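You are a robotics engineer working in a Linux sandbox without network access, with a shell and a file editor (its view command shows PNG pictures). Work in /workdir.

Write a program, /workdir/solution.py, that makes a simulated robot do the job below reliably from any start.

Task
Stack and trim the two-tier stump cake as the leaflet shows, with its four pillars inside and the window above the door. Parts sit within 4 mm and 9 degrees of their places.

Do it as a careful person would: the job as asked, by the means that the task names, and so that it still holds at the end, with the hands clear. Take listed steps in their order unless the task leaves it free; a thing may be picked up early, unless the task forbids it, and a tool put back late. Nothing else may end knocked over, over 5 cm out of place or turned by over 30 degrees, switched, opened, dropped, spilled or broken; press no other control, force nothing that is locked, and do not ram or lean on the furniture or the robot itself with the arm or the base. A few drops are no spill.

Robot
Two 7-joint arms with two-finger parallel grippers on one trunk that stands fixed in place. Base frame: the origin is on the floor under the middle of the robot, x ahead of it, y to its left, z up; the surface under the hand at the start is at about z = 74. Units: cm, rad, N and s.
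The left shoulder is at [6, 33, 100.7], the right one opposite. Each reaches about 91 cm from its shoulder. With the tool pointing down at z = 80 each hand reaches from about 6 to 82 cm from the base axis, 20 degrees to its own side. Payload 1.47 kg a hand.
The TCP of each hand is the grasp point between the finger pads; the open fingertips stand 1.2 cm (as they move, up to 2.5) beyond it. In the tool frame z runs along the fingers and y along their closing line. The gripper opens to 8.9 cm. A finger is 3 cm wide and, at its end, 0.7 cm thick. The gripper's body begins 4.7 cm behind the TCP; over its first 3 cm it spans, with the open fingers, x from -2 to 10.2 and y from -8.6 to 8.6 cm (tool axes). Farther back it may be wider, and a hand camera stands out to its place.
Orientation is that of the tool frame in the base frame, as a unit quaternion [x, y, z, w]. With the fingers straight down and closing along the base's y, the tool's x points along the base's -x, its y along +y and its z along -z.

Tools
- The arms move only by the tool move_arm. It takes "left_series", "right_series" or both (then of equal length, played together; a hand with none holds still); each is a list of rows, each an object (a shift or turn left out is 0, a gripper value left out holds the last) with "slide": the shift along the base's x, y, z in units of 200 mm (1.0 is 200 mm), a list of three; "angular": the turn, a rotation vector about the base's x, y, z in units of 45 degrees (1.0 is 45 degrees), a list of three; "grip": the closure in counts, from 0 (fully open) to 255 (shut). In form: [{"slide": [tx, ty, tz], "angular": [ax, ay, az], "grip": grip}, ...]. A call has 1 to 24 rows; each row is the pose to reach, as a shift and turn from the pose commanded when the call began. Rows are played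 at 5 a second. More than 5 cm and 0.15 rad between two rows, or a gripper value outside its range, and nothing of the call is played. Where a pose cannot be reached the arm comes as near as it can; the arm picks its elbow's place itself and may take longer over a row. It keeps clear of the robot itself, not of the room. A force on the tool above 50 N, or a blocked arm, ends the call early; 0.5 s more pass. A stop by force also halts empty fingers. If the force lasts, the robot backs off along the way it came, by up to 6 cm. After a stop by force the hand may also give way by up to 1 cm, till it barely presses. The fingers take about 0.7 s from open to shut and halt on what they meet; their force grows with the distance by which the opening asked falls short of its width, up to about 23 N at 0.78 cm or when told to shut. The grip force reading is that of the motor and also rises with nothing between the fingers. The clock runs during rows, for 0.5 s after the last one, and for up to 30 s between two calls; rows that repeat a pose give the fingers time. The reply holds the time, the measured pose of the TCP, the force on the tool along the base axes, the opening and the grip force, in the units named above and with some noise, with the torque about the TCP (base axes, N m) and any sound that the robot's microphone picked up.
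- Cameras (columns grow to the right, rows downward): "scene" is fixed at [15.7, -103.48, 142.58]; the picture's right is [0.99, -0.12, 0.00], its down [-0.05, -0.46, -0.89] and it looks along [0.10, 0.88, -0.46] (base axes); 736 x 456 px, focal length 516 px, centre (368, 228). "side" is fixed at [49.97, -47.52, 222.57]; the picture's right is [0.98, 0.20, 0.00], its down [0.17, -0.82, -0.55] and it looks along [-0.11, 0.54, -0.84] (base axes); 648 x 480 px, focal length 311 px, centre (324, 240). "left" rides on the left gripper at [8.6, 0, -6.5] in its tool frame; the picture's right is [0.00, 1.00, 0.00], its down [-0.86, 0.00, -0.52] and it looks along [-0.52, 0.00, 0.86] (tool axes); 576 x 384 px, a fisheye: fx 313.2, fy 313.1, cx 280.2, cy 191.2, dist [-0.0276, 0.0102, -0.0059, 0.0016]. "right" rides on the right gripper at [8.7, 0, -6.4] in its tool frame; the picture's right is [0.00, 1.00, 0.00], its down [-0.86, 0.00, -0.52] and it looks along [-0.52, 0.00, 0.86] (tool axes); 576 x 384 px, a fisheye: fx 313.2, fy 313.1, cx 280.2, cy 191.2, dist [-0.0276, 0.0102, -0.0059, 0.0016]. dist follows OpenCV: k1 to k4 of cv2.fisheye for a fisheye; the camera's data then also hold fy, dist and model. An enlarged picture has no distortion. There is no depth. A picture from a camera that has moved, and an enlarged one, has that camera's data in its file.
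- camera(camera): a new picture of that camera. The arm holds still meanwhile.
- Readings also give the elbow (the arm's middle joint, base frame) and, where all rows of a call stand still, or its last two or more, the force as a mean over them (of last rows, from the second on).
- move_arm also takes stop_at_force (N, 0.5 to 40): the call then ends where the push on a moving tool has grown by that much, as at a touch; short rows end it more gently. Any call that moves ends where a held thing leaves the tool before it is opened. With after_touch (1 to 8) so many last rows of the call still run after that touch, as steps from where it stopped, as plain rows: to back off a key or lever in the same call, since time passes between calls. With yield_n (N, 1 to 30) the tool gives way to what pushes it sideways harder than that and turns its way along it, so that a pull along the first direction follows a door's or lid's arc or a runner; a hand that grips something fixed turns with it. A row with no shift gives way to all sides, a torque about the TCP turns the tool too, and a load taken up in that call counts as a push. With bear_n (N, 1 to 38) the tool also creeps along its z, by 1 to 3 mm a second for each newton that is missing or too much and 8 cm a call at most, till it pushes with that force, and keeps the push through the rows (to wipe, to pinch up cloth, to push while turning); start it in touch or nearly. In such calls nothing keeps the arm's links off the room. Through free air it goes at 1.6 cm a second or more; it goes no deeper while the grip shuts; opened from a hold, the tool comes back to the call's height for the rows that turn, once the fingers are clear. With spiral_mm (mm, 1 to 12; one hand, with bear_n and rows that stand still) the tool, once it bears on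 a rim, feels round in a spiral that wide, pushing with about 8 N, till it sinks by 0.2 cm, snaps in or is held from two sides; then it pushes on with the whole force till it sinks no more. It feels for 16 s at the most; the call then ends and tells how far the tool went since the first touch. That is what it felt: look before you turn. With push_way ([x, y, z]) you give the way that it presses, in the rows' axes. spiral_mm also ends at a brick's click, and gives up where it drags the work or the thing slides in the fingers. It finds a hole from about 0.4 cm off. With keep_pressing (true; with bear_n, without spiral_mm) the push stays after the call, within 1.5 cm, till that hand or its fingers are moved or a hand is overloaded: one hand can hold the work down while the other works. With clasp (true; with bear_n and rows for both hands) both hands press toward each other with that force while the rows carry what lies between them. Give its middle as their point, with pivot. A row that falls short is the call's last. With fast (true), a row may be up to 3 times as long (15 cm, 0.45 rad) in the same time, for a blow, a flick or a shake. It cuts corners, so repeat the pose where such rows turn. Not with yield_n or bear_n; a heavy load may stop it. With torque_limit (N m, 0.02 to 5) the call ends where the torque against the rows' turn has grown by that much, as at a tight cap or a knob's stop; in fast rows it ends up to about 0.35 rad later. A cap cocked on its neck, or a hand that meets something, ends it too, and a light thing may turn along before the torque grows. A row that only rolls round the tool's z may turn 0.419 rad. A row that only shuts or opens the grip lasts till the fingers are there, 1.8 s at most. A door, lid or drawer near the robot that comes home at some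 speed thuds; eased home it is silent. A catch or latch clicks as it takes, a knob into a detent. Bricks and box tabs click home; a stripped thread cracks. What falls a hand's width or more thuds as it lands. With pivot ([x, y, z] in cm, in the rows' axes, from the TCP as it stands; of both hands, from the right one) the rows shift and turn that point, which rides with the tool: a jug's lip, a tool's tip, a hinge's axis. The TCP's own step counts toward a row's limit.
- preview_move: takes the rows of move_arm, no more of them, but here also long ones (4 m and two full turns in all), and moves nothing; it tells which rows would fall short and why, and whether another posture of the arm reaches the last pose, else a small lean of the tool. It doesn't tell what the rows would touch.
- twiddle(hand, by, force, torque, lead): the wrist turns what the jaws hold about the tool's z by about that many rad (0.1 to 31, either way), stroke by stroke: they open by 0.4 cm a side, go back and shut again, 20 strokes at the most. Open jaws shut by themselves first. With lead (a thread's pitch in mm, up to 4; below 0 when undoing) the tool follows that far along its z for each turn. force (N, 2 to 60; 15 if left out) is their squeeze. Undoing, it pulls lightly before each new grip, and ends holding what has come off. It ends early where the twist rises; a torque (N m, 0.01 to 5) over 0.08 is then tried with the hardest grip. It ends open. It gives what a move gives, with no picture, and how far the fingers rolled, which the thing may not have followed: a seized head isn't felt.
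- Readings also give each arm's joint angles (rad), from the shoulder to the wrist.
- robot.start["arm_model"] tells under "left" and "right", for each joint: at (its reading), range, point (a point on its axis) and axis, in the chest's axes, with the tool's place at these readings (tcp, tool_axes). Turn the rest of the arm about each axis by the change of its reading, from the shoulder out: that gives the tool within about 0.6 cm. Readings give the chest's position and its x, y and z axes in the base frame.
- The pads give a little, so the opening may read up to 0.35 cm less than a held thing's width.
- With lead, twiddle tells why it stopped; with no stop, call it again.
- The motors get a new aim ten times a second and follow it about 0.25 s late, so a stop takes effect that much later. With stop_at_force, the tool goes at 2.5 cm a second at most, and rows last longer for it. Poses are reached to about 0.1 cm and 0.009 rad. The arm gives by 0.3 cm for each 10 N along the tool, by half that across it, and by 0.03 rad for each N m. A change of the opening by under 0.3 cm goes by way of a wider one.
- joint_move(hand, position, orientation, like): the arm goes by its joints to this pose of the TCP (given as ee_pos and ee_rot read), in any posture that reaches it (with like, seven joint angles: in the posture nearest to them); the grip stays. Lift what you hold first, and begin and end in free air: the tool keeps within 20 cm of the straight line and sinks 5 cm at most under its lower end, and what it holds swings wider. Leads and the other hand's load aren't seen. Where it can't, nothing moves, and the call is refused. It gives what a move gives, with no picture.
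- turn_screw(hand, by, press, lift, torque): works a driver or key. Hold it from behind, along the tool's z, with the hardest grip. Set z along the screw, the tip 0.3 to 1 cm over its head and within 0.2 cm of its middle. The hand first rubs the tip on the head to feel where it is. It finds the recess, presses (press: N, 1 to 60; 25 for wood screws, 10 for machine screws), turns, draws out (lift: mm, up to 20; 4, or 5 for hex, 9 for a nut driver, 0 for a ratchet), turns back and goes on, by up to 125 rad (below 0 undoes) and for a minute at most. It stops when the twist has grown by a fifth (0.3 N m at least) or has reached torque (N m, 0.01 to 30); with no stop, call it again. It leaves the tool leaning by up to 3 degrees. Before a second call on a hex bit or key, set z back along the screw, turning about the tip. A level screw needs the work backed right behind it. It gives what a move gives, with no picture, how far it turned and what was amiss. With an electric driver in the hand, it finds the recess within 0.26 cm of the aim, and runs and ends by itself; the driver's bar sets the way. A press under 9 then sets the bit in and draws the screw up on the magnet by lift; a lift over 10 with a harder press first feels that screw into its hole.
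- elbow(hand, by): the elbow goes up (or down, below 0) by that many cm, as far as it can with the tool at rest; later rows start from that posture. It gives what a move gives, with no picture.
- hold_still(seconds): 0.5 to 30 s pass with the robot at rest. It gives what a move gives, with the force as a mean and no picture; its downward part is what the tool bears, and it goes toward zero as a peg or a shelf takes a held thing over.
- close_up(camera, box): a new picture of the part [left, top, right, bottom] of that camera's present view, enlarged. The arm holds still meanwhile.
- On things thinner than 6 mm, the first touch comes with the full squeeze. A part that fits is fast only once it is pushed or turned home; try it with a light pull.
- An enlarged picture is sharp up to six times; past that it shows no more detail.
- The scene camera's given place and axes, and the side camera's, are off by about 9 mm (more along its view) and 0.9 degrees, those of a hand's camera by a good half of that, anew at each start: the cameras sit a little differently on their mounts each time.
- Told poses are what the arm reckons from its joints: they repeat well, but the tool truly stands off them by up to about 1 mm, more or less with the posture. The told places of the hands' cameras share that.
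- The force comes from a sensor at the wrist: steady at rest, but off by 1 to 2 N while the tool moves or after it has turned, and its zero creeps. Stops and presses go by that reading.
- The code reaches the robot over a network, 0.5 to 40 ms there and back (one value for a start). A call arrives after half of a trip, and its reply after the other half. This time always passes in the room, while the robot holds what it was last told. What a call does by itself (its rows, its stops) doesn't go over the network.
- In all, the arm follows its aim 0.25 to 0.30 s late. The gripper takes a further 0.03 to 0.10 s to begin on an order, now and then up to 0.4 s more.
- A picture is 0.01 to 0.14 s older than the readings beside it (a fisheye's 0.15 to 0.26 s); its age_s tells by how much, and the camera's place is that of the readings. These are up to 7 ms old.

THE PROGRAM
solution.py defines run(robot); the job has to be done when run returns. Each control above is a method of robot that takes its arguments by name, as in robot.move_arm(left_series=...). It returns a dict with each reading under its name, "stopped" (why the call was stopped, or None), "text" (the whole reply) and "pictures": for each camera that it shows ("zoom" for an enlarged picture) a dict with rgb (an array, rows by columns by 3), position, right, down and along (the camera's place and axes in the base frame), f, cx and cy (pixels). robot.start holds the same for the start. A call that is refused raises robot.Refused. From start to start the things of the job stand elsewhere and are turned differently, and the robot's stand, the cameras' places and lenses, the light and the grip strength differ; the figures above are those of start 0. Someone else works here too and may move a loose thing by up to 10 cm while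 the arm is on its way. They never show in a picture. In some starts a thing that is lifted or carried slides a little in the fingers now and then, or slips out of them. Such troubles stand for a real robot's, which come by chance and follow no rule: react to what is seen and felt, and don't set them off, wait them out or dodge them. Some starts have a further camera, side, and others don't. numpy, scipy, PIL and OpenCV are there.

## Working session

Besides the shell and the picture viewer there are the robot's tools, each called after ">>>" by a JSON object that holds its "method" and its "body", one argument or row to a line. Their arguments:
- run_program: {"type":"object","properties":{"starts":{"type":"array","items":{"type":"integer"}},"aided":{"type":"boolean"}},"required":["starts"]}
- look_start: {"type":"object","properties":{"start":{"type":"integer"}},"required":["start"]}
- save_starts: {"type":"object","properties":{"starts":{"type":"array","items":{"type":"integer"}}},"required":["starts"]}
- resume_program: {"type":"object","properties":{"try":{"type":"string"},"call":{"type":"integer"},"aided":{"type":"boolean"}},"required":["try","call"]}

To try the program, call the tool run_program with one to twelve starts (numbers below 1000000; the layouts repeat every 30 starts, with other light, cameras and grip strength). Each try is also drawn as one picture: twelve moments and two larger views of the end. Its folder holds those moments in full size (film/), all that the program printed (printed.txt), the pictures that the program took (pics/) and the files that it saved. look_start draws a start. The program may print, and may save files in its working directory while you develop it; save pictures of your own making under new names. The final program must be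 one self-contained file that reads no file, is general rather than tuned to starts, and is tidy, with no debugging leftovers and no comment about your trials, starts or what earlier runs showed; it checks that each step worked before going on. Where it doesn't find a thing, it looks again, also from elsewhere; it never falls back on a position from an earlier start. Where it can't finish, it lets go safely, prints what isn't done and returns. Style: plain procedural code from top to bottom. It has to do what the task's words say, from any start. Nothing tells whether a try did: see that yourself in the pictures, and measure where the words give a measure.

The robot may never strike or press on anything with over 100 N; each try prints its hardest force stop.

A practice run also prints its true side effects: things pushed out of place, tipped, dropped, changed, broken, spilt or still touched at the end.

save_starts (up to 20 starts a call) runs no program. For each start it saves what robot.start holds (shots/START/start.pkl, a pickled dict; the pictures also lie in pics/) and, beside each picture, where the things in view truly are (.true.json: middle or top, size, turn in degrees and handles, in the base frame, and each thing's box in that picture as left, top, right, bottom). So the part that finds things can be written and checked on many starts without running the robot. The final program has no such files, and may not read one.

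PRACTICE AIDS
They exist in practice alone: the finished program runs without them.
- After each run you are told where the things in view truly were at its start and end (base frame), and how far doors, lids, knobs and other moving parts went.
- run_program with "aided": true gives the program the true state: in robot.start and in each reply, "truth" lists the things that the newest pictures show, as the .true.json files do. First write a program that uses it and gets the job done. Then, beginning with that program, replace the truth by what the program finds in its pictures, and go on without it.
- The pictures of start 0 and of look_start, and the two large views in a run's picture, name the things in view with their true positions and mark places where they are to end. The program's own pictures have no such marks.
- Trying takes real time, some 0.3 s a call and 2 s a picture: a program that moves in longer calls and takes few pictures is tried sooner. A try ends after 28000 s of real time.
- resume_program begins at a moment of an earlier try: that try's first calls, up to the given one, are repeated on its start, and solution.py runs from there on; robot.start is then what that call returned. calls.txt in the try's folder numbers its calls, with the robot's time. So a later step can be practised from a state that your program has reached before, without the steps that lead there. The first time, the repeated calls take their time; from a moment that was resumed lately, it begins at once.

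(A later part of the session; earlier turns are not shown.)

```bash
cd /workdir/dev; cat src/d_find.py
```

```text
# ---------------------------------------------------------------- finding the things

CELL = 0.2
HOLES = {"cake": [(PILLAR_HOLES, 1.09), (TOADSTOOL_HOLES, 0.46)], "tier": [(CANDLE_HOLES, 0.625)]}
# For each loose part: the usual area of its first colour, and the turns in which it can rest.
RESTING = {
    "door": (14.0, [turn(x=angle) for angle in (0, -43, 112)] + [turn(y=angle) for angle in (-90, 90)]),
    "fungus": (5.5, [turn()]),
    "toadstool": (5.5, [turn(x=73), turn(), turn(x=180)]),
    "candle": (6.0, [turn(x=90), turn()]),
    "pillar": (16.0, [turn(x=90)]),
}


def add_thing(kind, pose=None, shape=None, base=None):
    thing = dict(kind=kind, pose=pose, shape=shape or SHAPES[kind], base=base,
                 held=None, done=False, rough=False, moves=0, misses=[])
    state["things"].append(thing)
    return thing


def things_of(*kinds):
    return [thing for thing in state["things"] if thing["kind"] in kinds]


def move_thing(thing, pose):
    """Gives a thing a new pose and takes along what stands on it."""
    for rider in state["things"]:
        if rider["base"] is thing:
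            move_thing(rider, pose @ inv(thing["pose"]) @ rider["pose"])
    thing["pose"] = pose


def grid_of(xs, ys, cell=CELL):
    x, y = np.meshgrid(np.arange(*xs, cell), np.arange(*ys, cell))
    return np.stack([x, y, 0 * x], -1)


def from_above(pic, image, grid, height, bodies=()):
    """A picture's image laid on a level plane, and where that plane is in plain sight."""
    points, eye = grid + (0, 0, height), pic["pose"][:3, 3]
    pixels, sights = project(pic, points), (points[::3, ::3] - eye).reshape(-1, 3)
    lengths = norm(sights, axis=1)
    free = cast(pic["fingers"] + list(bodies), eye, sights / lengths[:, None])[1] > lengths - 0.5
    free = free.reshape(points[::3, ::3].shape[:2]).repeat(3, 0).repeat(3, 1)[:grid.shape[0], :grid.shape[1]]
    return sample(image, pixels), free & within(pic, pixels)


def mean_of(layers):
    """The mean of (image, in sight) pairs."""
    return sum(image * seen for image, seen in layers) / np.maximum(sum(seen * 1.0 for _, seen in layers), 1)


def colour_map(pics, colour, grid, heights, bodies=()):
    return mean_of([from_above(pic, likeness(pic, colour), grid, z, bodies) for pic in pics for z in heights])


def hole_map(pics, radius, grid, height):
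    """How much each place on a plane looks like a dark hole of a radius."""
    disc = cv2.getStructuringElement(cv2.MORPH_ELLIPSE, (2 * round(radius / CELL) + 5,) * 2)
    layers = []
    for pic in pics:
        bright, seen = from_above(pic, np.log(pic["rgb"][..., 0] + 12), grid, height)
        darker = cv2.morphologyEx(bright, cv2.MORPH_BLACKHAT, disc).clip(0, 0.9)
        layers.append((cv2.GaussianBlur(darker, (0, 0), 0.55 * radius / CELL), seen))
    return np.sqrt(mean_of(layers))


def best_match(layers, grid, yaws):
    """The level pose at which the (map, spots, weight) layers have the highest mean, and that mean."""
    best, pad, (rows, columns) = (-1.0, None), round(10 / CELL), grid.shape[:2]
    padded = [np.pad(image * weight / len(spots), pad).astype(np.float32) for image, spots, weight in layers]
    for yaw in yaws:
        total = np.zeros((rows, columns), np.float32)
        for image, (_, spots, _) in zip(padded, layers):
            for i, j in np.round(np.array(spots) @ turn(z=yaw)[:2, :2].T / CELL + pad).astype(int):
                total += image[j:j + rows, i:i + columns]
        if total.max() > best[0]:
            best = total.max(), shift(*grid.reshape(-1, 3)[total.argmax()]) @ turn(z=yaw)
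    return best[1], best[0] / sum(weight for _, _, weight in layers)


def find_tier(kind, pics, grid, heights, yaws=np.arange(0, 360, 2.5)):
    """The large or the small tier by the pattern of its holes, with its top at one of some heights."""
    found = []
    for height in heights:
        layers = [(hole_map(pics, radius, grid, height), spots, len(spots)) for spots, radius in HOLES[kind]]
        if kind == "tier":
            moss = cv2.dilate(colour_map(pics, "moss", grid, [height]), np.ones((3, 3)))
            layers.append((moss, lathe([(3.95, 0)], sides=16)[:, :2], 2))
        pose, score = best_match(layers, grid, yaws)
        found.append((shift(z=height - (TIER_HEIGHT if kind == "tier" else 0)) @ pose, score))
    return max(found, key=lambda entry: entry[1])


def find_rack(pics, grid, rack):
    """The rack, by what stands in it and by its empty holes. None if it isn't seen."""
    riders = [thing for thing in state["things"] if thing["base"] is rack]
    bodies, table = obstacles(rack, *riders), state["table"]
    layers = [(np.maximum(colour_map(pics, SHAPES[kind][0]["colour"], grid, table + np.array(heights), bodies),
                          hole_map(pics, radius, grid, table + RACK_TOP)), RACK_PLACES[kind], weight)
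              for kind, heights, radius, weight in (("pillar", (4, 6, 8), 1.05, 2), ("candle", (3.5, 5, 6.3), 0.55, 3))]
    pose, score = best_match(layers, grid, np.arange(0, 360, 2.0))
    shape = rack["shape"] + [moved(piece, inv(rack["pose"]) @ thing["pose"]) for thing in riders for piece in thing["shape"]]
    return fit(pics, shape, shift(z=table) @ pose, (1, 1, 0.01, 0.03, 0.03, 3), bodies)[0] if score > 0.35 else None


def find_leaflet(pics, cake):
    """The middle of the leaflet's lower edge: where a white sheet, 42 wide, begins behind the cake."""
    x, y = cake["pose"][:2, 3]
    grid = grid_of((x + 5, x + 40), (y - 40, y + 40), 0.5)
    layers = [from_above(pic, likeness(pic, "white"), grid, state["table"], obstacles(*things_of("room"))) for pic in pics]
    vote = np.where(np.any([seen for _, seen in layers], axis=0), np.minimum(mean_of(layers) - 0.25, 0.25), 0.0)
    sheet = np.zeros((97, 17))
    sheet[6:-6, 2:8], sheet[6:-6, 8:] = -1, 0.7
    sheet[:6, 8:] = sheet[-6:, 8:] = -2
    scores = ndimage.correlate(vote, sheet, mode="constant")[50:-50, 14:-14]
    return shift(*grid[50:-50, 14:-14].reshape(-1, 3)[scores.argmax()][:2], state["table"])


def find_boards(pics, grid):
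    """The flat marble boards, as low slabs that the fingers should keep off."""
    bodies = obstacles(*things_of("board", "door", "fungus", "toadstool"))
    grey = colour_map(pics, "white", grid, [state["table"] + 0.8], bodies) > 0.45
    grey = cv2.morphologyEx(grey.astype(np.uint8), cv2.MORPH_CLOSE, np.ones((5, 5)))
    grey = cv2.morphologyEx(grey, cv2.MORPH_OPEN, cv2.getStructuringElement(cv2.MORPH_ELLIPSE, (13, 13)))
    boards = []
    for contour in cv2.findContours(grey, cv2.RETR_EXTERNAL, cv2.CHAIN_APPROX_SIMPLE)[0]:
        (i, j), sides, yaw = cv2.minAreaRect(contour)
        a, b = (np.array(sides) + 1) * CELL / 2
        if 4 < min(a, b) < 6.5 and max(a, b) < 14:
            pose = shift(grid[0, 0, 0] + i * CELL, grid[0, 0, 1] + j * CELL, state["table"]) @ turn(z=yaw)
            boards.append((pose, [solid("board", box((-a, a), (-b, b), (0, 0.8)))]))
    return boards


def blobs(pic, kind):
    """Places of the patches in a picture that have the colour and about the size of a loose part."""
    patches = cv2.morphologyEx((likeness(pic, SHAPES[kind][0]["colour"]) > 0.5).astype(np.uint8),
                               cv2.MORPH_OPEN, np.ones((2, 2) if pic["dist"] is not None else (5, 5)))
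    count, _, sizes, middles = cv2.connectedComponentsWithStats(patches)
    if count < 2:
        return []
    eye, rays = pic["pose"][:3, 3], rays_of(pic, middles[1:])
    bodies = obstacles(*[thing for thing in things_of(*RESTING) if not thing["done"] and not thing["base"]])
    first, far = cast(bodies + pic["fingers"], eye, rays)
    found = []
    for thing in things_of(kind):
        if thing["done"] or thing["base"]:
            first[norm(np.cross(rays, apply(thing["pose"], thing["shape"][0]["middle"]) - eye), axis=1) < 2] = -1
    for ray, index, distance, pixels in zip(rays, first, far, sizes[1:, cv2.CC_STAT_AREA]):
        if 0 <= index < len(bodies) and bodies[index][1]["colour"] in ("table", "board", "plain", "dark"):
            distance -= (2.5 if kind == "door" else 1.2) / max(0.3, -ray[2])
            share = pixels * (distance / pic["f"][0]) ** 2 / RESTING[kind][0]
            if 0.2 < share < 1.9:
                found.append((eye + ray * distance, min(share, 1.0)))
    return found


def sightings(pics, kind):
    """The places where pictures show a loose part that isn't yet done, the likeliest first."""
    groups = []
    for point, weight in sorted((blob for pic in pics for blob in blobs(pic, kind)), key=lambda blob: -blob[1]):
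        group = next((group for group in groups if norm(group[0][0][:2] - point[:2]) < 3), None)
        if group is None:
            groups.append([(point, weight)])
        else:
            group.append((point, weight))
    groups.sort(key=lambda group: -sum(weight ** 2 for _, weight in group))
    return [np.average([point for point, _ in group], 0, [weight for _, weight in group]) for group in groups]


def level_spin(kind, pose):
    """A round part's pose, spun about its own axis so that its y axis is level."""
    if kind in ("door", "fungus", "tier") or tilt_of(pose) < 15:
        return pose
    return pose @ turn(z=math.degrees(math.atan2(pose[2, 1], pose[2, 0])))


def recognise(thing, pics, middle):
    """The pose of a loose part whose coloured piece is at about middle, and how well it fits."""
    shape, others = thing["shape"], obstacles(thing, *things_of("room", "board"))
    around, guesses = middle + box(*[(-4.5, 4.5)] * 2, (-1, 1)), []
    for rest in RESTING[thing["kind"]][1]:
        poses = [shift(*middle) @ turn(z=yaw) @ rest @ shift(*-shape[0]["middle"]) for yaw in range(0, 360, 15)]
        guesses += [(colour_match(pics, shape, pose, others, around), pose) for pose in poses]
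    fits = []
    for _, guess in sorted(guesses, key=lambda guess: -guess[0]):
        if len(fits) < 5 and all(norm(turn_of(guess @ inv(tried))) > 35 for _, _, tried in fits):
            pose, _ = fit(pics, shape, guess, (1, 1, 1, 25, 25, 25), others, reach=1.0)
            pose, support = fit(pics, shape, pose, (1, 1, 1, 25, 25, 25), others, reach=0.4)
            fits.append((support * colour_match(pics, shape, pose, others, around) ** 0.5, pose, guess))
    score, pose, _ = max(fits, key=lambda entry: entry[0])
    return level_spin(thing["kind"], pose), score


def inspect(thing, point):
    """Looks at a place from two or more sides and measures the loose part there. False if none is."""
    looks, pics, normal, push = [], [], 0.02 * np.eye(3), 0.02 * point
    while len(pics) < 3 and len(looks) - len(pics) < 2:
        pic = view(HANDS, point + lathe([(5.0, 0)], sides=8), looks, skip=[thing])
        if not pic:
            break
        looks.append(pic)
        near = [place for place, _ in blobs(pic, thing["kind"]) if norm(place[:2] - point[:2]) < 4.5]
        if near:
            pics.append(pic)
            eye = pic["pose"][:3, 3]
            ray = min(near, key=lambda place: norm(place - point)) - eye
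            across = np.eye(3) - np.outer(ray, ray) / (ray @ ray)
            normal, push = normal + across, push + across @ eye
            point = np.linalg.solve(normal, push)
        if near and len(pics) > 1:
            pose, score = recognise(thing, pics, point)
            if score > (0.65 if len(pics) == 2 else 0.45):
                thing["pose"] = pose
                return True
    return False


def table_grid():
    wall = things_of("room")[0]["pose"][0, 3] + 19.5
    return grid_of((wall - 62, wall - 1), (-72, 72))


def survey():
    """Plain pictures of the whole table, from both hands."""
    wall, pics = things_of("room")[0]["pose"][0, 3] + 19.5, []
    nudge = np.array([(0, 0), (5, -7), (-4, 7)][state["surveys"] % 3])
    state["surveys"] += 1
    for hand in sorted(HANDS, key=lambda hand: abs(tool_of(hand)[1, 3])):
        side = 1 if hand == "left" else -1
        for back, across in ((42, 14), (20, 34), (42, 46)):
            target = np.r_[np.array([wall - back, across * side]) + nudge, state["table"]]
            choices = [(abs(math.sin(math.radians(heading))) * 4 + abs(pitch + 15) / 15 + (distance - 36) / 6,
                        viewpoint(target, distance, heading, pitch))
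                       for heading, pitch, distance in itertools.product(range(0, 360, 20), (-15, 0, 15), (36, 42))]
            if go_to_best([hand], choices):
                pics.append(snap(hand))
    state["survey"] = pics
    return pics


def hole_places(thing):
    return corners_of([piece for piece in thing["shape"] if piece["colour"] == "dark"], thing["pose"], 0.8)


def hole_views(hand, cake):
    """Pictures of the cake's holes from many sides, each with the holes' pixels and cm per pixel there."""
    ways = np.array(list(itertools.product(range(0, 360, 30), (-32, -10, 14), (-22, 0, 22), (23, 34))), float)
    marks = np.c_[np.cos(np.radians(ways[:, 0])), np.sin(np.radians(ways[:, 0])), ways[:, 1:] / (28, 28, 14)]
    used, seen = [], []
    while len(seen) < 6 and len(used) < 14:
        middle = apply(cake["pose"], (0, -0.7, 0))
        poses = [viewpoint(middle, distance, heading, pitch, roll) for heading, pitch, roll, distance in ways]
        novelty = np.min([norm(marks - marks[k], axis=1) for k in used], axis=0) if used else 0 * ways[:, 0]
        if not go_to_best([hand], list(zip(-4 * novelty, poses))):
            break
        used.append(int(np.argmin([norm(pose - tool_of(hand)) for pose in poses])))
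        pic = zoom(hand, hole_places(cake))
        grid = grid_of(middle[0] + np.array([-12, 12]), middle[1] + np.array([-12, 12]))
        pose, score = find_tier("cake", [pic], grid, [middle[2]])
        pose, support = fit([pic], cake["shape"], pose, (1, 1, 1, 3, 3, 3), reach=0.4)
        if score > 0.5 and support > 0.7 and norm(pose[:2, 3] - cake["pose"][:2, 3]) < 2.5:
            pixels = project(pic, apply(pose, CAKE_HOLES))
            seen.append((pic, pixels, within(pic, pixels, 20) * norm(middle - pic["pose"][:3, 3]) / pic["f"][0]))
        elif (pose := find_cake([snap(hand)], 0.65)) is not None:
            cake["pose"] = pose
    return seen


def calibrate(cake):
    """Finds the cake, how the hand cameras sit and how the joints read off. False if the pictures disagree."""
    seen = {hand: hole_views(hand, cake) for hand in HANDS}
    likely = np.tile([0.45, 0.45, 0.8] + [0.35] * 3 + [0.06] * 7, 2)

    def errors(x):
        places, misses = apply(cake["pose"] @ shift(*x[:3]) @ turn(z=x[3]), CAKE_HOLES), []
        for hand, own in zip(HANDS, x[4:].reshape(2, 13)):
            for pic, pixels, scale in seen[hand]:
                pose = drift(hand, pic["joints"], own[6:]) @ pic["told"] @ motion(own[:6])
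                misses.append((project(dict(pic, pose=pose), places) - pixels) * scale[:, None] / 0.02)
        return np.r_[np.ravel(misses), x[4:] / likely]

    best = least_squares(errors, np.zeros(30))
    if best.cost > 250 or min(len(views) for views in seen.values()) < 4:
        return False
    cake["pose"] = cake["pose"] @ shift(*best.x[:3]) @ turn(z=best.x[3])
    for hand, own in zip(HANDS, best.x[4:].reshape(2, 13)):
        state["mount"][hand], state["bias"][hand] = motion(own[:6]), own[6:]
    return True


def find_cake(pics, least):
    """The large tier by its holes, or by the small tier's once that covers them. None if it scores too low."""
    known, top = things_of("cake")[0]["pose"], state["table"] + CAKE_HEIGHT
    grid, yaws = grid_of((25, 85), (-36, 36)), np.arange(0, 360, 2.5)
    if known is not None:
        grid = grid_of(known[0, 3] + np.array([-20, 20]), known[1, 3] + np.array([-20, 20]))
        yaws = heading_of(known) + np.arange(-35, 36, 2.5)
    if any(tier["done"] for tier in things_of("tier")):
        pose, score = find_tier("tier", pics, grid, [top + TIER_SEAT[2, 3] + TIER_HEIGHT], yaws)
        pose = pose @ inv(TIER_SEAT)
    else:
        pose, score = find_tier("cake", pics, grid, [top], yaws)
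    return pose if score > least else None


def find_ring(pics):
    """The pastry ring by its bright rim. None if it isn't seen."""
    grid = table_grid()
    rim = colour_map(pics, "white", grid, [state["table"] + 4], obstacles(*things_of("ring")))
    rim = np.sqrt(cv2.morphologyEx(rim.astype(np.float32), cv2.MORPH_TOPHAT, np.ones((5, 5))).clip(0))
    pose, score = best_match([(rim, lathe([(4.15, 0)])[:, :2], 1)], grid, [0])
    return shift(z=state["table"]) @ pose if score > 0.25 else None


def take_stock():
    """Surveys the table and notes where everything is that isn't yet on the cake."""
    pics, grid = survey(), table_grid()
    room, cake, tier, rack, ring = (things_of(kind)[0] for kind in ("room", "cake", "tier", "rack", "ring"))
    pose = find_cake(pics, 0.65)
    if pose is not None and norm(pose[:2, 3] - cake["pose"][:2, 3]) > 1:
        move_thing(cake, pose)
    if not tier["done"] and not tier["held"]:
        heights = np.array([4, 2.5, 1] + ([CAKE_HEIGHT + 0.8] if state["surveys"] > 1 else []))
        pose, score = find_tier("tier", pics, grid, state["table"] + TIER_HEIGHT + heights)
        tier["pose"] = pose if score > 0.52 else None
        if score > 0.52 and abs(pose[2, 3] - state["table"] - 4) < 0.5:
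            ring["pose"] = shift(*pose[:2, 3], state["table"])
        elif ring["pose"] is None:
            ring["pose"] = find_ring(pics)
    pose = find_rack(pics, grid, rack)
    if pose is not None:
        move_thing(rack, pose)
    if state["surveys"] == 1:
        room["pose"] = find_leaflet(pics, cake)
    state["things"] = [thing for thing in state["things"] if thing["kind"] != "board"]
    for pose, shape in find_boards(pics, grid):
        add_thing("board", pose, shape)
    for kind in RESTING:
        loose = [thing for thing in things_of(kind) if not (thing["done"] or thing["base"] or thing["held"])]
        for thing in loose:
            thing["pose"], thing["rough"] = None, True
        found = [recognise(loose[0], [pic for pic in pics if any(norm(point - place) < 3.5 for place, _ in blobs(pic, kind))], point)
                 for point in sightings(pics, kind)[:len(loose) + 2]] if loose else []
        state["places"][kind] = [pose for pose, _ in sorted(found, key=lambda entry: -entry[1])]
        for thing in loose:
            thing["pose"] = state["places"][kind].pop(0) if state["places"][kind] else None
```

```bash
cd /workdir/dev; sed -n 1,330p src/e_task.py
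```

```text
# ---------------------------------------------------------------- choosing grips

# For each part: the way it goes in (its own axes), how deep, and the sideways offsets tried if it won't.
ROUND_TRIES = [(0, 0), (0.2, 0), (-0.2, 0), (0, 0.2), (0, -0.2), (0.4, 0), (-0.4, 0)]
SLOT_TRIES = ([(0, 0), (0.15, 0), (-0.15, 0)] + list(itertools.product((0, 0.15, -0.15), (0.22, -0.22)))
              + [(0.3, 0), (-0.3, 0), (0.45, 0)])
WAYS = {
    "pillar": ((0, 0, -1), 9.0, ROUND_TRIES),
    "tier": ((0, 0, -1), 1.0, ROUND_TRIES),
    "door": ((0, 1, 0), 2.8, SLOT_TRIES),
    "fungus": ((0, 1, 0), 2.8, SLOT_TRIES),
    "toadstool": ((0, 0, -1), 2.13, ROUND_TRIES),
    "candle": ((0, 0, -1), 2.0, ROUND_TRIES),
}
HOVER = 7.0
# The fingers are told to shut only so much beyond a part's width: cake crushes.
SQUEEZE = {"pillar": 0.75, "tier": 0.97, "door": 0.9, "fungus": 0.8, "toadstool": 0.72, "candle": 0.65}
SOFT = 0.96  # Cake and marzipan then give to about this share of their width.


def grips_of(kind):
    """The ways to hold a part, as tool poses in its frame. Grips of a family differ only by a spin."""
    grips = []

    def add(tips, width, cost, spins=(0,), slack=1.2, lead=0.0, carry_only=False):
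        family, pressed = len(grips), width if kind in RACK_PLACES else SOFT * width
        grips.extend(dict(tool=turn(z=spin) @ tips @ shift(z=-fingertip(pressed)), width=width, pressed=pressed,
                          opening=min(FULL_OPEN, width + slack), cost=cost, lead=lead, family=family,
                          carry_only=carry_only) for spin in spins)

    around = range(0, 360, 15)
    if kind in ("pillar", "candle"):
        radius, top = (0.9, 9.15) if kind == "pillar" else (0.45, 6.6)
        for pitch in (0, 12, -12):
            add(shift(z=top - 1.6) @ aim(0, pitch), 2 * radius, abs(pitch) / 8, around)
        for pitch in (45, 60):
            bite = (radius - 0.12) / (math.sin(math.radians(pitch)) + math.cos(math.radians(pitch)))
            add(shift(z=top - 1.2) @ aim(0, pitch) @ shift(1.55 - bite, 0, bite), 2 * radius, 5 + pitch / 30, around)
    elif kind == "tier":
        for heading in around:
            if abs(abs((heading + 90) % 360 - 180) - 79) > 35:
                add(shift(z=2.8) @ aim(heading) @ shift(1.7), 8.85, 0, lead=2.2)
    elif kind == "toadstool":
        for pitch, slack in itertools.product((38, 50, 28, 62, 73), (1.2, 0.7)):
            add(shift(z=2.67) @ aim(0, pitch) @ shift(0.4, 0, 0.75), 3.2, abs(pitch - 42) / 15 + 1.2 - slack, around, slack)
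        for pitch, side in itertools.product((55, 73, 90, 105, 120, 135), (1, -1)):
            if pitch <= 90:
                add(shift(z=0.4) @ aim(0, side * pitch) @ shift(z=0.3), 1.7, 1.5, around, 0.8, carry_only=True)
            add(shift(z=2.67) @ aim(0, side * pitch) @ shift(-0.7 * side * (pitch > 100), 0, 0.6), 3.2, 1, around, carry_only=True)
    elif kind == "fungus":
        for lift, slack in itertools.product((0, 0.2, 0.4), (1.2, 0.7)):
            extra = 4 * lift + 1.2 - slack
            for pitch, y, cost in ((4, -1.7, 0), (0, -1.7, 0.2), (11, -1.55, 0.8), (-8, -1.9, 0.8)):
                z = -0.42 + lift + 1.55 * math.sin(math.radians(abs(pitch)))
                add(shift(0, y, z) @ aim(90, pitch), 4.76, cost + extra, slack=slack)
            for heading, pitch in itertools.product((90, 270, 60, 120, 240, 300), (0, 20, -20)):
                add(shift(0, -1.27, -0.42 + lift) @ aim(heading, pitch) @ shift(-0.9 * np.sign(pitch), 0, -abs(pitch) / 85),
                    4.76 if heading % 90 == 0 else 4.5, 0.5 + extra + abs(pitch) / 20, slack=slack, carry_only=True)
        for heading in (90, 270):
            add(shift(0, 1.8, -0.35) @ aim(heading), 1.58, 1.5, slack=1.0, carry_only=True)
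    else:
        for pitch, slack in itertools.product((15, 10, 22, 30), (1.4, 0.8)):
            corner = shift(0, -0.08, -1.8 + 2.7 * math.tan(math.radians(pitch)))
            add(corner @ aim(90, pitch) @ shift(1.55), 3.58, abs(pitch - 15) / 10 + 1.4 - slack, slack=slack)
        for heading, pitch in itertools.product((90, 270), range(-100, 101, 20)):
            add(shift(0, -0.46, 0.2) @ aim(heading, pitch) @ shift(z=0.9), 3.58, 1, slack=1.4, carry_only=True)
        for heading in (0, 180):
            add(shift(0, -0.46, 1.0) @ aim(heading), 0.93, 1.5, carry_only=True)
    return grips


def stop_short(thing, part_pose, tool):
    """How far short of its place a part must be let go, so that the fingers stay off the cake."""
    if thing["kind"] != "pillar":
        return 0.0
    points = apply(tool, hand_skin(1.8))
    points = points[norm(points[:, :2] - things_of("cake")[0]["pose"][:2, 3], axis=1) < 10.5]
    return max(0.0, part_pose[2, 3] + 9.35 - points[:, 2].min(initial=np.inf))


def grip_costs(thing, pose, grips, hands, placing):
    """For each hand, how awkward each grip is with the part at a pose; infinite if it can't be made."""
    way, depth, _ = WAYS[thing["kind"]]
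    way = pose[:3, :3] @ way
    unsure = [other for other in state["things"] if other["kind"] == "board" or other["rough"]]
    firm = obstacles(thing, *unsure)
    table = [body for body in firm if body[1]["colour"] == "table"]
    firm = [body for body in firm if body[1]["colour"] != "table"]
    soft = [body for other in unsure if other is not thing and other["pose"] is not None
            for body in placed(other["shape"], other["pose"])]
    costs, ends = np.full(len(grips), np.inf), []
    for k, grip in enumerate(grips):
        tool = pose @ grip["tool"]
        if placing:
            tool = shift(*-way * stop_short(thing, pose, tool)) @ tool
        stations = [tool @ shift(grip["lead"], 0, -back) for back in (0, HOVER / 2, HOVER)]
        stations += [shift(*-way * (depth + 1.5)) @ pose @ grip["tool"] if placing else shift(z=6) @ tool]
        ends += [tool, stations[2], stations[3]]
        lean = 180 - tilt_of(tool)
        if lean > 75 or (placing and grip["carry_only"]):
            continue
        opened = hand_skin(grip["opening"])
        points = np.vstack([apply(tool, hand_skin(grip["pressed"])), apply(tool, opened)])
        if clearance(points, table, enough=1) < 0.03:
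            continue
        points = np.vstack([points] + [apply(station, opened) for station in stations])
        gap = clearance(points, firm, enough=1.2)
        if gap > 0.1:
            soft_gap = clearance(points, soft, enough=0.5)
            costs[k] = (2 * (1.2 - gap) + 4 * (0.5 - max(soft_gap, 0)) + 6 * (soft_gap < 0) + lean / 45
                        + (0 if placing else grip["cost"] + 2 * thing["misses"].count(grip["family"])))
    result, good = {hand: costs.copy() for hand in hands}, np.flatnonzero(costs < np.inf)
    for hand in hands if len(good) else ():
        joints, awkward = postures(hand, [ends[3 * k + n] for k in good for n in range(3)])
        for k, three, cost in zip(good, joints.reshape(-1, 3, 7), awkward.reshape(-1, 3).max(1)):
            smooth = abs(three - three[0]).max() < 0.7
            result[hand][k] += cost if cost < np.inf and smooth and arm_clearance(hand, three, firm + table) > 0.7 else np.inf
    return result


def best_pair(grips, first, second):
    """The cheapest (cost, hand, grip, other grip) of one family that serves at two poses."""
    best = (np.inf, None, None, None)
    families = np.array([grip["family"] for grip in grips])
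    for hand, family in itertools.product(first, np.unique(families)):
        members = np.flatnonzero(families == family)
        i, j = (members[costs[hand][members].argmin()] for costs in (first, second))
        cost = first[hand][i] + second[hand][j] + 0.4 * (hand != state["busy"])
        if cost < best[0]:
            best = (cost, hand, grips[i], grips[j])
    return best


def free_spots(thing):
    """Resting poses for a part on free, easily reached bits of the table, not far from where it was."""
    bodies = [body for body in obstacles(thing) if body[1]["colour"] != "table"]
    grid = table_grid()[::15, ::15].reshape(-1, 3)
    spots = [spot for spot in grid + (0, 0, state["table"] + 0.5) if spot[0] > grid[0, 0] + 8 and abs(spot[1]) < 50]
    spots = [(room - 0.1 * norm(abs(spot[:2]) - (48, 25)) - 0.04 * norm(spot - thing["pose"][:3, 3]), spot)
             for spot in spots if (room := clearance(spot[None], bodies, enough=11)) > 6]
    rest = RESTING[thing["kind"]][1][0] if thing["kind"] in RESTING else turn()
    corners = corners_of(thing["shape"], rest)
    rest = shift(*-corners.mean(0)[:2], -0.5 - corners[:, 2].min()) @ rest
    chosen = []
    for _, spot in sorted(spots, key=lambda entry: -entry[0]):
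        if len(chosen) < 2 and all(norm(spot - other) > 15 for other in chosen):
            chosen.append(spot)
    return [shift(*spot) @ turn(z=yaw) @ rest for spot in chosen for yaw in range(0, 360, 45)]


def plan_for(thing, goal):
    """The hand and grip to take a part with, where to take it, and whether that is its place.

    A part that lies awkwardly is first laid down elsewhere, turned so that it can be gripped well.
    """
    grips = grips_of(thing["kind"])
    taking, placing = grip_costs(thing, thing["pose"], grips, HANDS, False), grip_costs(thing, goal, grips, HANDS, True)
    cost, hand, grip, other = best_pair(grips, taking, placing)
    best = (cost, hand, grip, other, goal, True)
    if cost > 7 + 5 * thing["moves"] and thing["kind"] != "tier" and not thing["base"]:
        for spot in free_spots(thing):
            resting = grip_costs(thing, spot, grips, HANDS, False)
            cost, hand, grip, other = best_pair(grips, taking, resting)
            cost += best_pair(grips, resting, placing)[0] - 2 + 5 * thing["moves"]
            if cost < best[0]:
                best = (cost, hand, grip, other, spot, False)
    cost, hand, grip, other, target, final = best
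    if cost == np.inf:
        return None
    return dict(hand=hand, grip=grip, final=final, cost=cost, target=target @ other["tool"] @ inv(grip["tool"]))


# ---------------------------------------------------------------- taking and placing

def neighbours(thing):
    """What may hide a thing in a picture."""
    loads = [body for other in state["things"] if other["held"] and other is not thing
             for body in placed(other["shape"], tool_of(other["held"][0]) @ other["held"][1])]
    return loads + obstacles(thing, *things_of("room", "board"))


def upright_axes(thing, pose):
    """The base's axes at the middle of a part."""
    return shift(*apply(pose, thing["shape"][0]["middle"]))


def locate(thing):
    """Makes sure of a part's pose, looking for it anew if need be. False if it can't be found."""
    kind = thing["kind"]
    for again in range(3):
        if again:
            take_stock()
        if thing["base"] and thing["base"]["pose"][2, 3] > 0:
            return True
        if kind == "tier" and thing["pose"] is not None and measure_tier(thing):
            return True
        while kind != "tier" and not thing["base"] and thing["pose"] is not None:
            if inspect(thing, apply(thing["pose"], thing["shape"][0]["middle"])):
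                thing["rough"] = False
                return True
            thing["pose"] = state["places"][kind].pop(0) if state["places"][kind] else None
    return False


def measure_tier(tier):
    pics = []
    for _ in range(2):
        pic = view(HANDS, corners_of(tier["shape"], tier["pose"]), pics, skip=[tier])
        if not pic:
            return False
        pics.append(pic)
    x, y, z = apply(tier["pose"], (0, 0, TIER_HEIGHT))
    pose, _ = find_tier("tier", pics, grid_of((x - 5, x + 5), (y - 5, y + 5)), z + np.arange(-1.5, 1.6, 0.75))
    pose, support = fit(pics, tier["shape"], pose, (1, 1, 1, 8, 8, 8), neighbours(tier), reach=1.0)
    if support > 0.55:
        tier["pose"] = pose
    return support > 0.55


def holds(hand, grip):
    return state["readings"][hand + "_grip_force"] > 4 and abs(opening_of(hand) - grip["pressed"]) < 0.6


def let_go(hand, thing, grip):
    """Opens the fingers a little and draws the hand back."""
    tool = tool_of(hand)
    if thing["held"]:
        thing["pose"], thing["held"] = tool @ thing["held"][1], None
    set_opening(hand, grip["opening"])
    if grip["lead"]:
        slide(hand, tool @ shift(grip["lead"]), step=0.7)
    slide(hand, tool @ shift(grip["lead"], 0, -HOVER), step=1.5, settle=2)


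def grasp(thing, hand, grip):
    """Measures a part once more from just above and grips it."""
    state["busy"] = hand
    if not travel(hand, thing["pose"] @ grip["tool"] @ shift(grip["lead"], 0, -HOVER)):
        return False
    set_opening(hand, grip["opening"])
    pic = zoom(hand, corners_of(thing["shape"], thing["pose"], 1.0))
    sigma = (0.4, 0.4, 0.02, 1.5, 1.5, 0.1) if thing["base"] else (0.3, 0.3, 0.03, 0.5, 0.5, 2)
    starts = [(x, y, 0, 0, 0, 0) for x, y in ((0.8, 0), (-0.8, 0), (0, 0.8), (0, -0.8))]
    pose, support = best_fit([pic], thing["shape"], thing["pose"], sigma, neighbours(thing),
                             upright_axes(thing, thing["pose"]), starts)
    if support < 0.55:
        return False
    thing["pose"], before = pose, pose @ grip["tool"] @ shift(grip["lead"])
    free = slide(hand, before @ shift(z=-4.5), step=1.5) and slide(hand, before @ shift(z=-0.8), step=0.4, guard=4)
    if free and not slide(hand, before, step=0.1, guard=3):
        free = (inv(before) @ tool_of(hand))[2, 3] > -0.3
        slide(hand, tool_of(hand) @ shift(z=-0.1))
    if free and grip["lead"]:
        slide(hand, tool_of(hand) @ shift(-grip["lead"]), step=0.15, guard=2.5)
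        free = (inv(before) @ tool_of(hand))[0, 3] < 0.7 - grip["lead"]
    if free:
        set_opening(hand, grip["width"] - SQUEEZE[thing["kind"]])
        if state["readings"][hand + "_grip_force"] < 8:
            set_opening(hand, grip["width"] - SQUEEZE[thing["kind"]] - 0.32)
    if not free or not holds(hand, grip):
        let_go(hand, thing, grip)
        return False
    thing["held"], thing["from"], thing["base"] = (hand, inv(tool_of(hand)) @ pose), (pose, thing["base"]), None
    return True


def lift(thing):
    """Lifts a part that has been gripped; one whose tab is in the cake is drawn out first."""
    (hand, _), cake = thing["held"], things_of("cake")[0]
    tip = apply(thing["pose"], [(0, 2.7, 0)])
    if thing["kind"] in ("door", "fungus") and clearance(tip, placed(cake["shape"][:1], cake["pose"])) < 0.1:
        if not slide(hand, shift(*-3.5 * thing["pose"][:3, 1]) @ tool_of(hand), step=0.4, guard=6):
            return False
    return slide(hand, shift(z=3) @ tool_of(hand), step=0.5, guard=10) and slide(hand, shift(z=3) @ tool_of(hand), step=1.5)


def measure_held(thing, grip):
    """Measures how a part sits in the fingers, where it may have slid. False if it isn't seen there."""
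    hand, held = thing["held"]
    share = 1 if thing["kind"] in RACK_PLACES else np.clip(opening_of(hand) / grip["width"], 0.85, 1)
    shape = [moved(piece, inv(held) @ np.diag([1, share, 1, 1]) @ held) for piece in thing["shape"]]
    tool, others = tool_of(hand), neighbours(thing)
    pic, axes = zoom(hand, corners_of(shape, tool @ held, 0.8)), tool @ shift(z=fingertip(grip["pressed"]) - 0.8)
    pose, support = fit([pic], shape, tool @ held, (0.04, 0.1, 0.04, 0.4, 0.4, 1), others, 0.3, axes)
    slid = norm((inv(axes) @ pose @ inv(tool @ held) @ axes)[[0, 2], 3]) > 0.15
    if slid or support < 0.8:
        starts = [(0, 0, 0.6, 0, 0, 0), (0, 0, 0, 0, 10, 0), (0, 0, 0, 0, -10, 0), (0.6, 0, 0, 0, 0, 0), (-0.6, 0, 0, 0, 0, 0)]
        loose = best_fit([pic], shape, tool @ held, (0.2, 0.1, 0.4, 1, 5, 3), others, axes, starts)
        if loose[1] > support + (0 if slid else 0.08):
            pose, support = loose
    if support > 0.5:
        thing["held"] = hand, inv(tool) @ pose
    return support > 0.5


def measure_base(base, grip, hand, like):
    """Looks at the holes of the tier that a held part goes onto, and corrects the cake's pose."""
    cake = things_of("cake")[0]
    known = cake["pose"]
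    for again in range(3):
        if again:
            pose = find_cake([snap(hand)] if again == 1 else survey(), 0.5)
            move_thing(cake, known if pose is None else pose)
        covered = base is cake and things_of("tier")[0]["done"]
        points = corners_of(base["shape"][-2:], base["pose"], 1.0) if covered else hole_places(base)
        pic = view([hand], points, skip=[base], like=like)
        if not holds(hand, grip):
            break
        if pic:
            pose, support = fit([pic], base["shape"], base["pose"], (0.5, 0.5, 0.03, 0.05, 0.05, 1), neighbours(base))
            if support > 0.55:
                move_thing(cake, pose @ inv(base["pose"]) @ cake["pose"])
                return True
    move_thing(cake, known)
    return False


def short_by(thing, goal):
    """How far a held part still is from its place, along the way it goes in."""
    hand, held = thing["held"]
    return (goal - tool_of(hand) @ held)[:3, 3] @ goal[:3, :3] @ WAYS[thing["kind"]][0]


def feel_in(thing, grip, goal, depth):
    """Pokes gently around a hole or slot. Each time the held part's tip is in, yields the tool's pose for home."""
    hand, (way, _, tries) = thing["held"][0], WAYS[thing["kind"]]
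    way = goal[:3, :3] @ way
    for a, b in tries:
```

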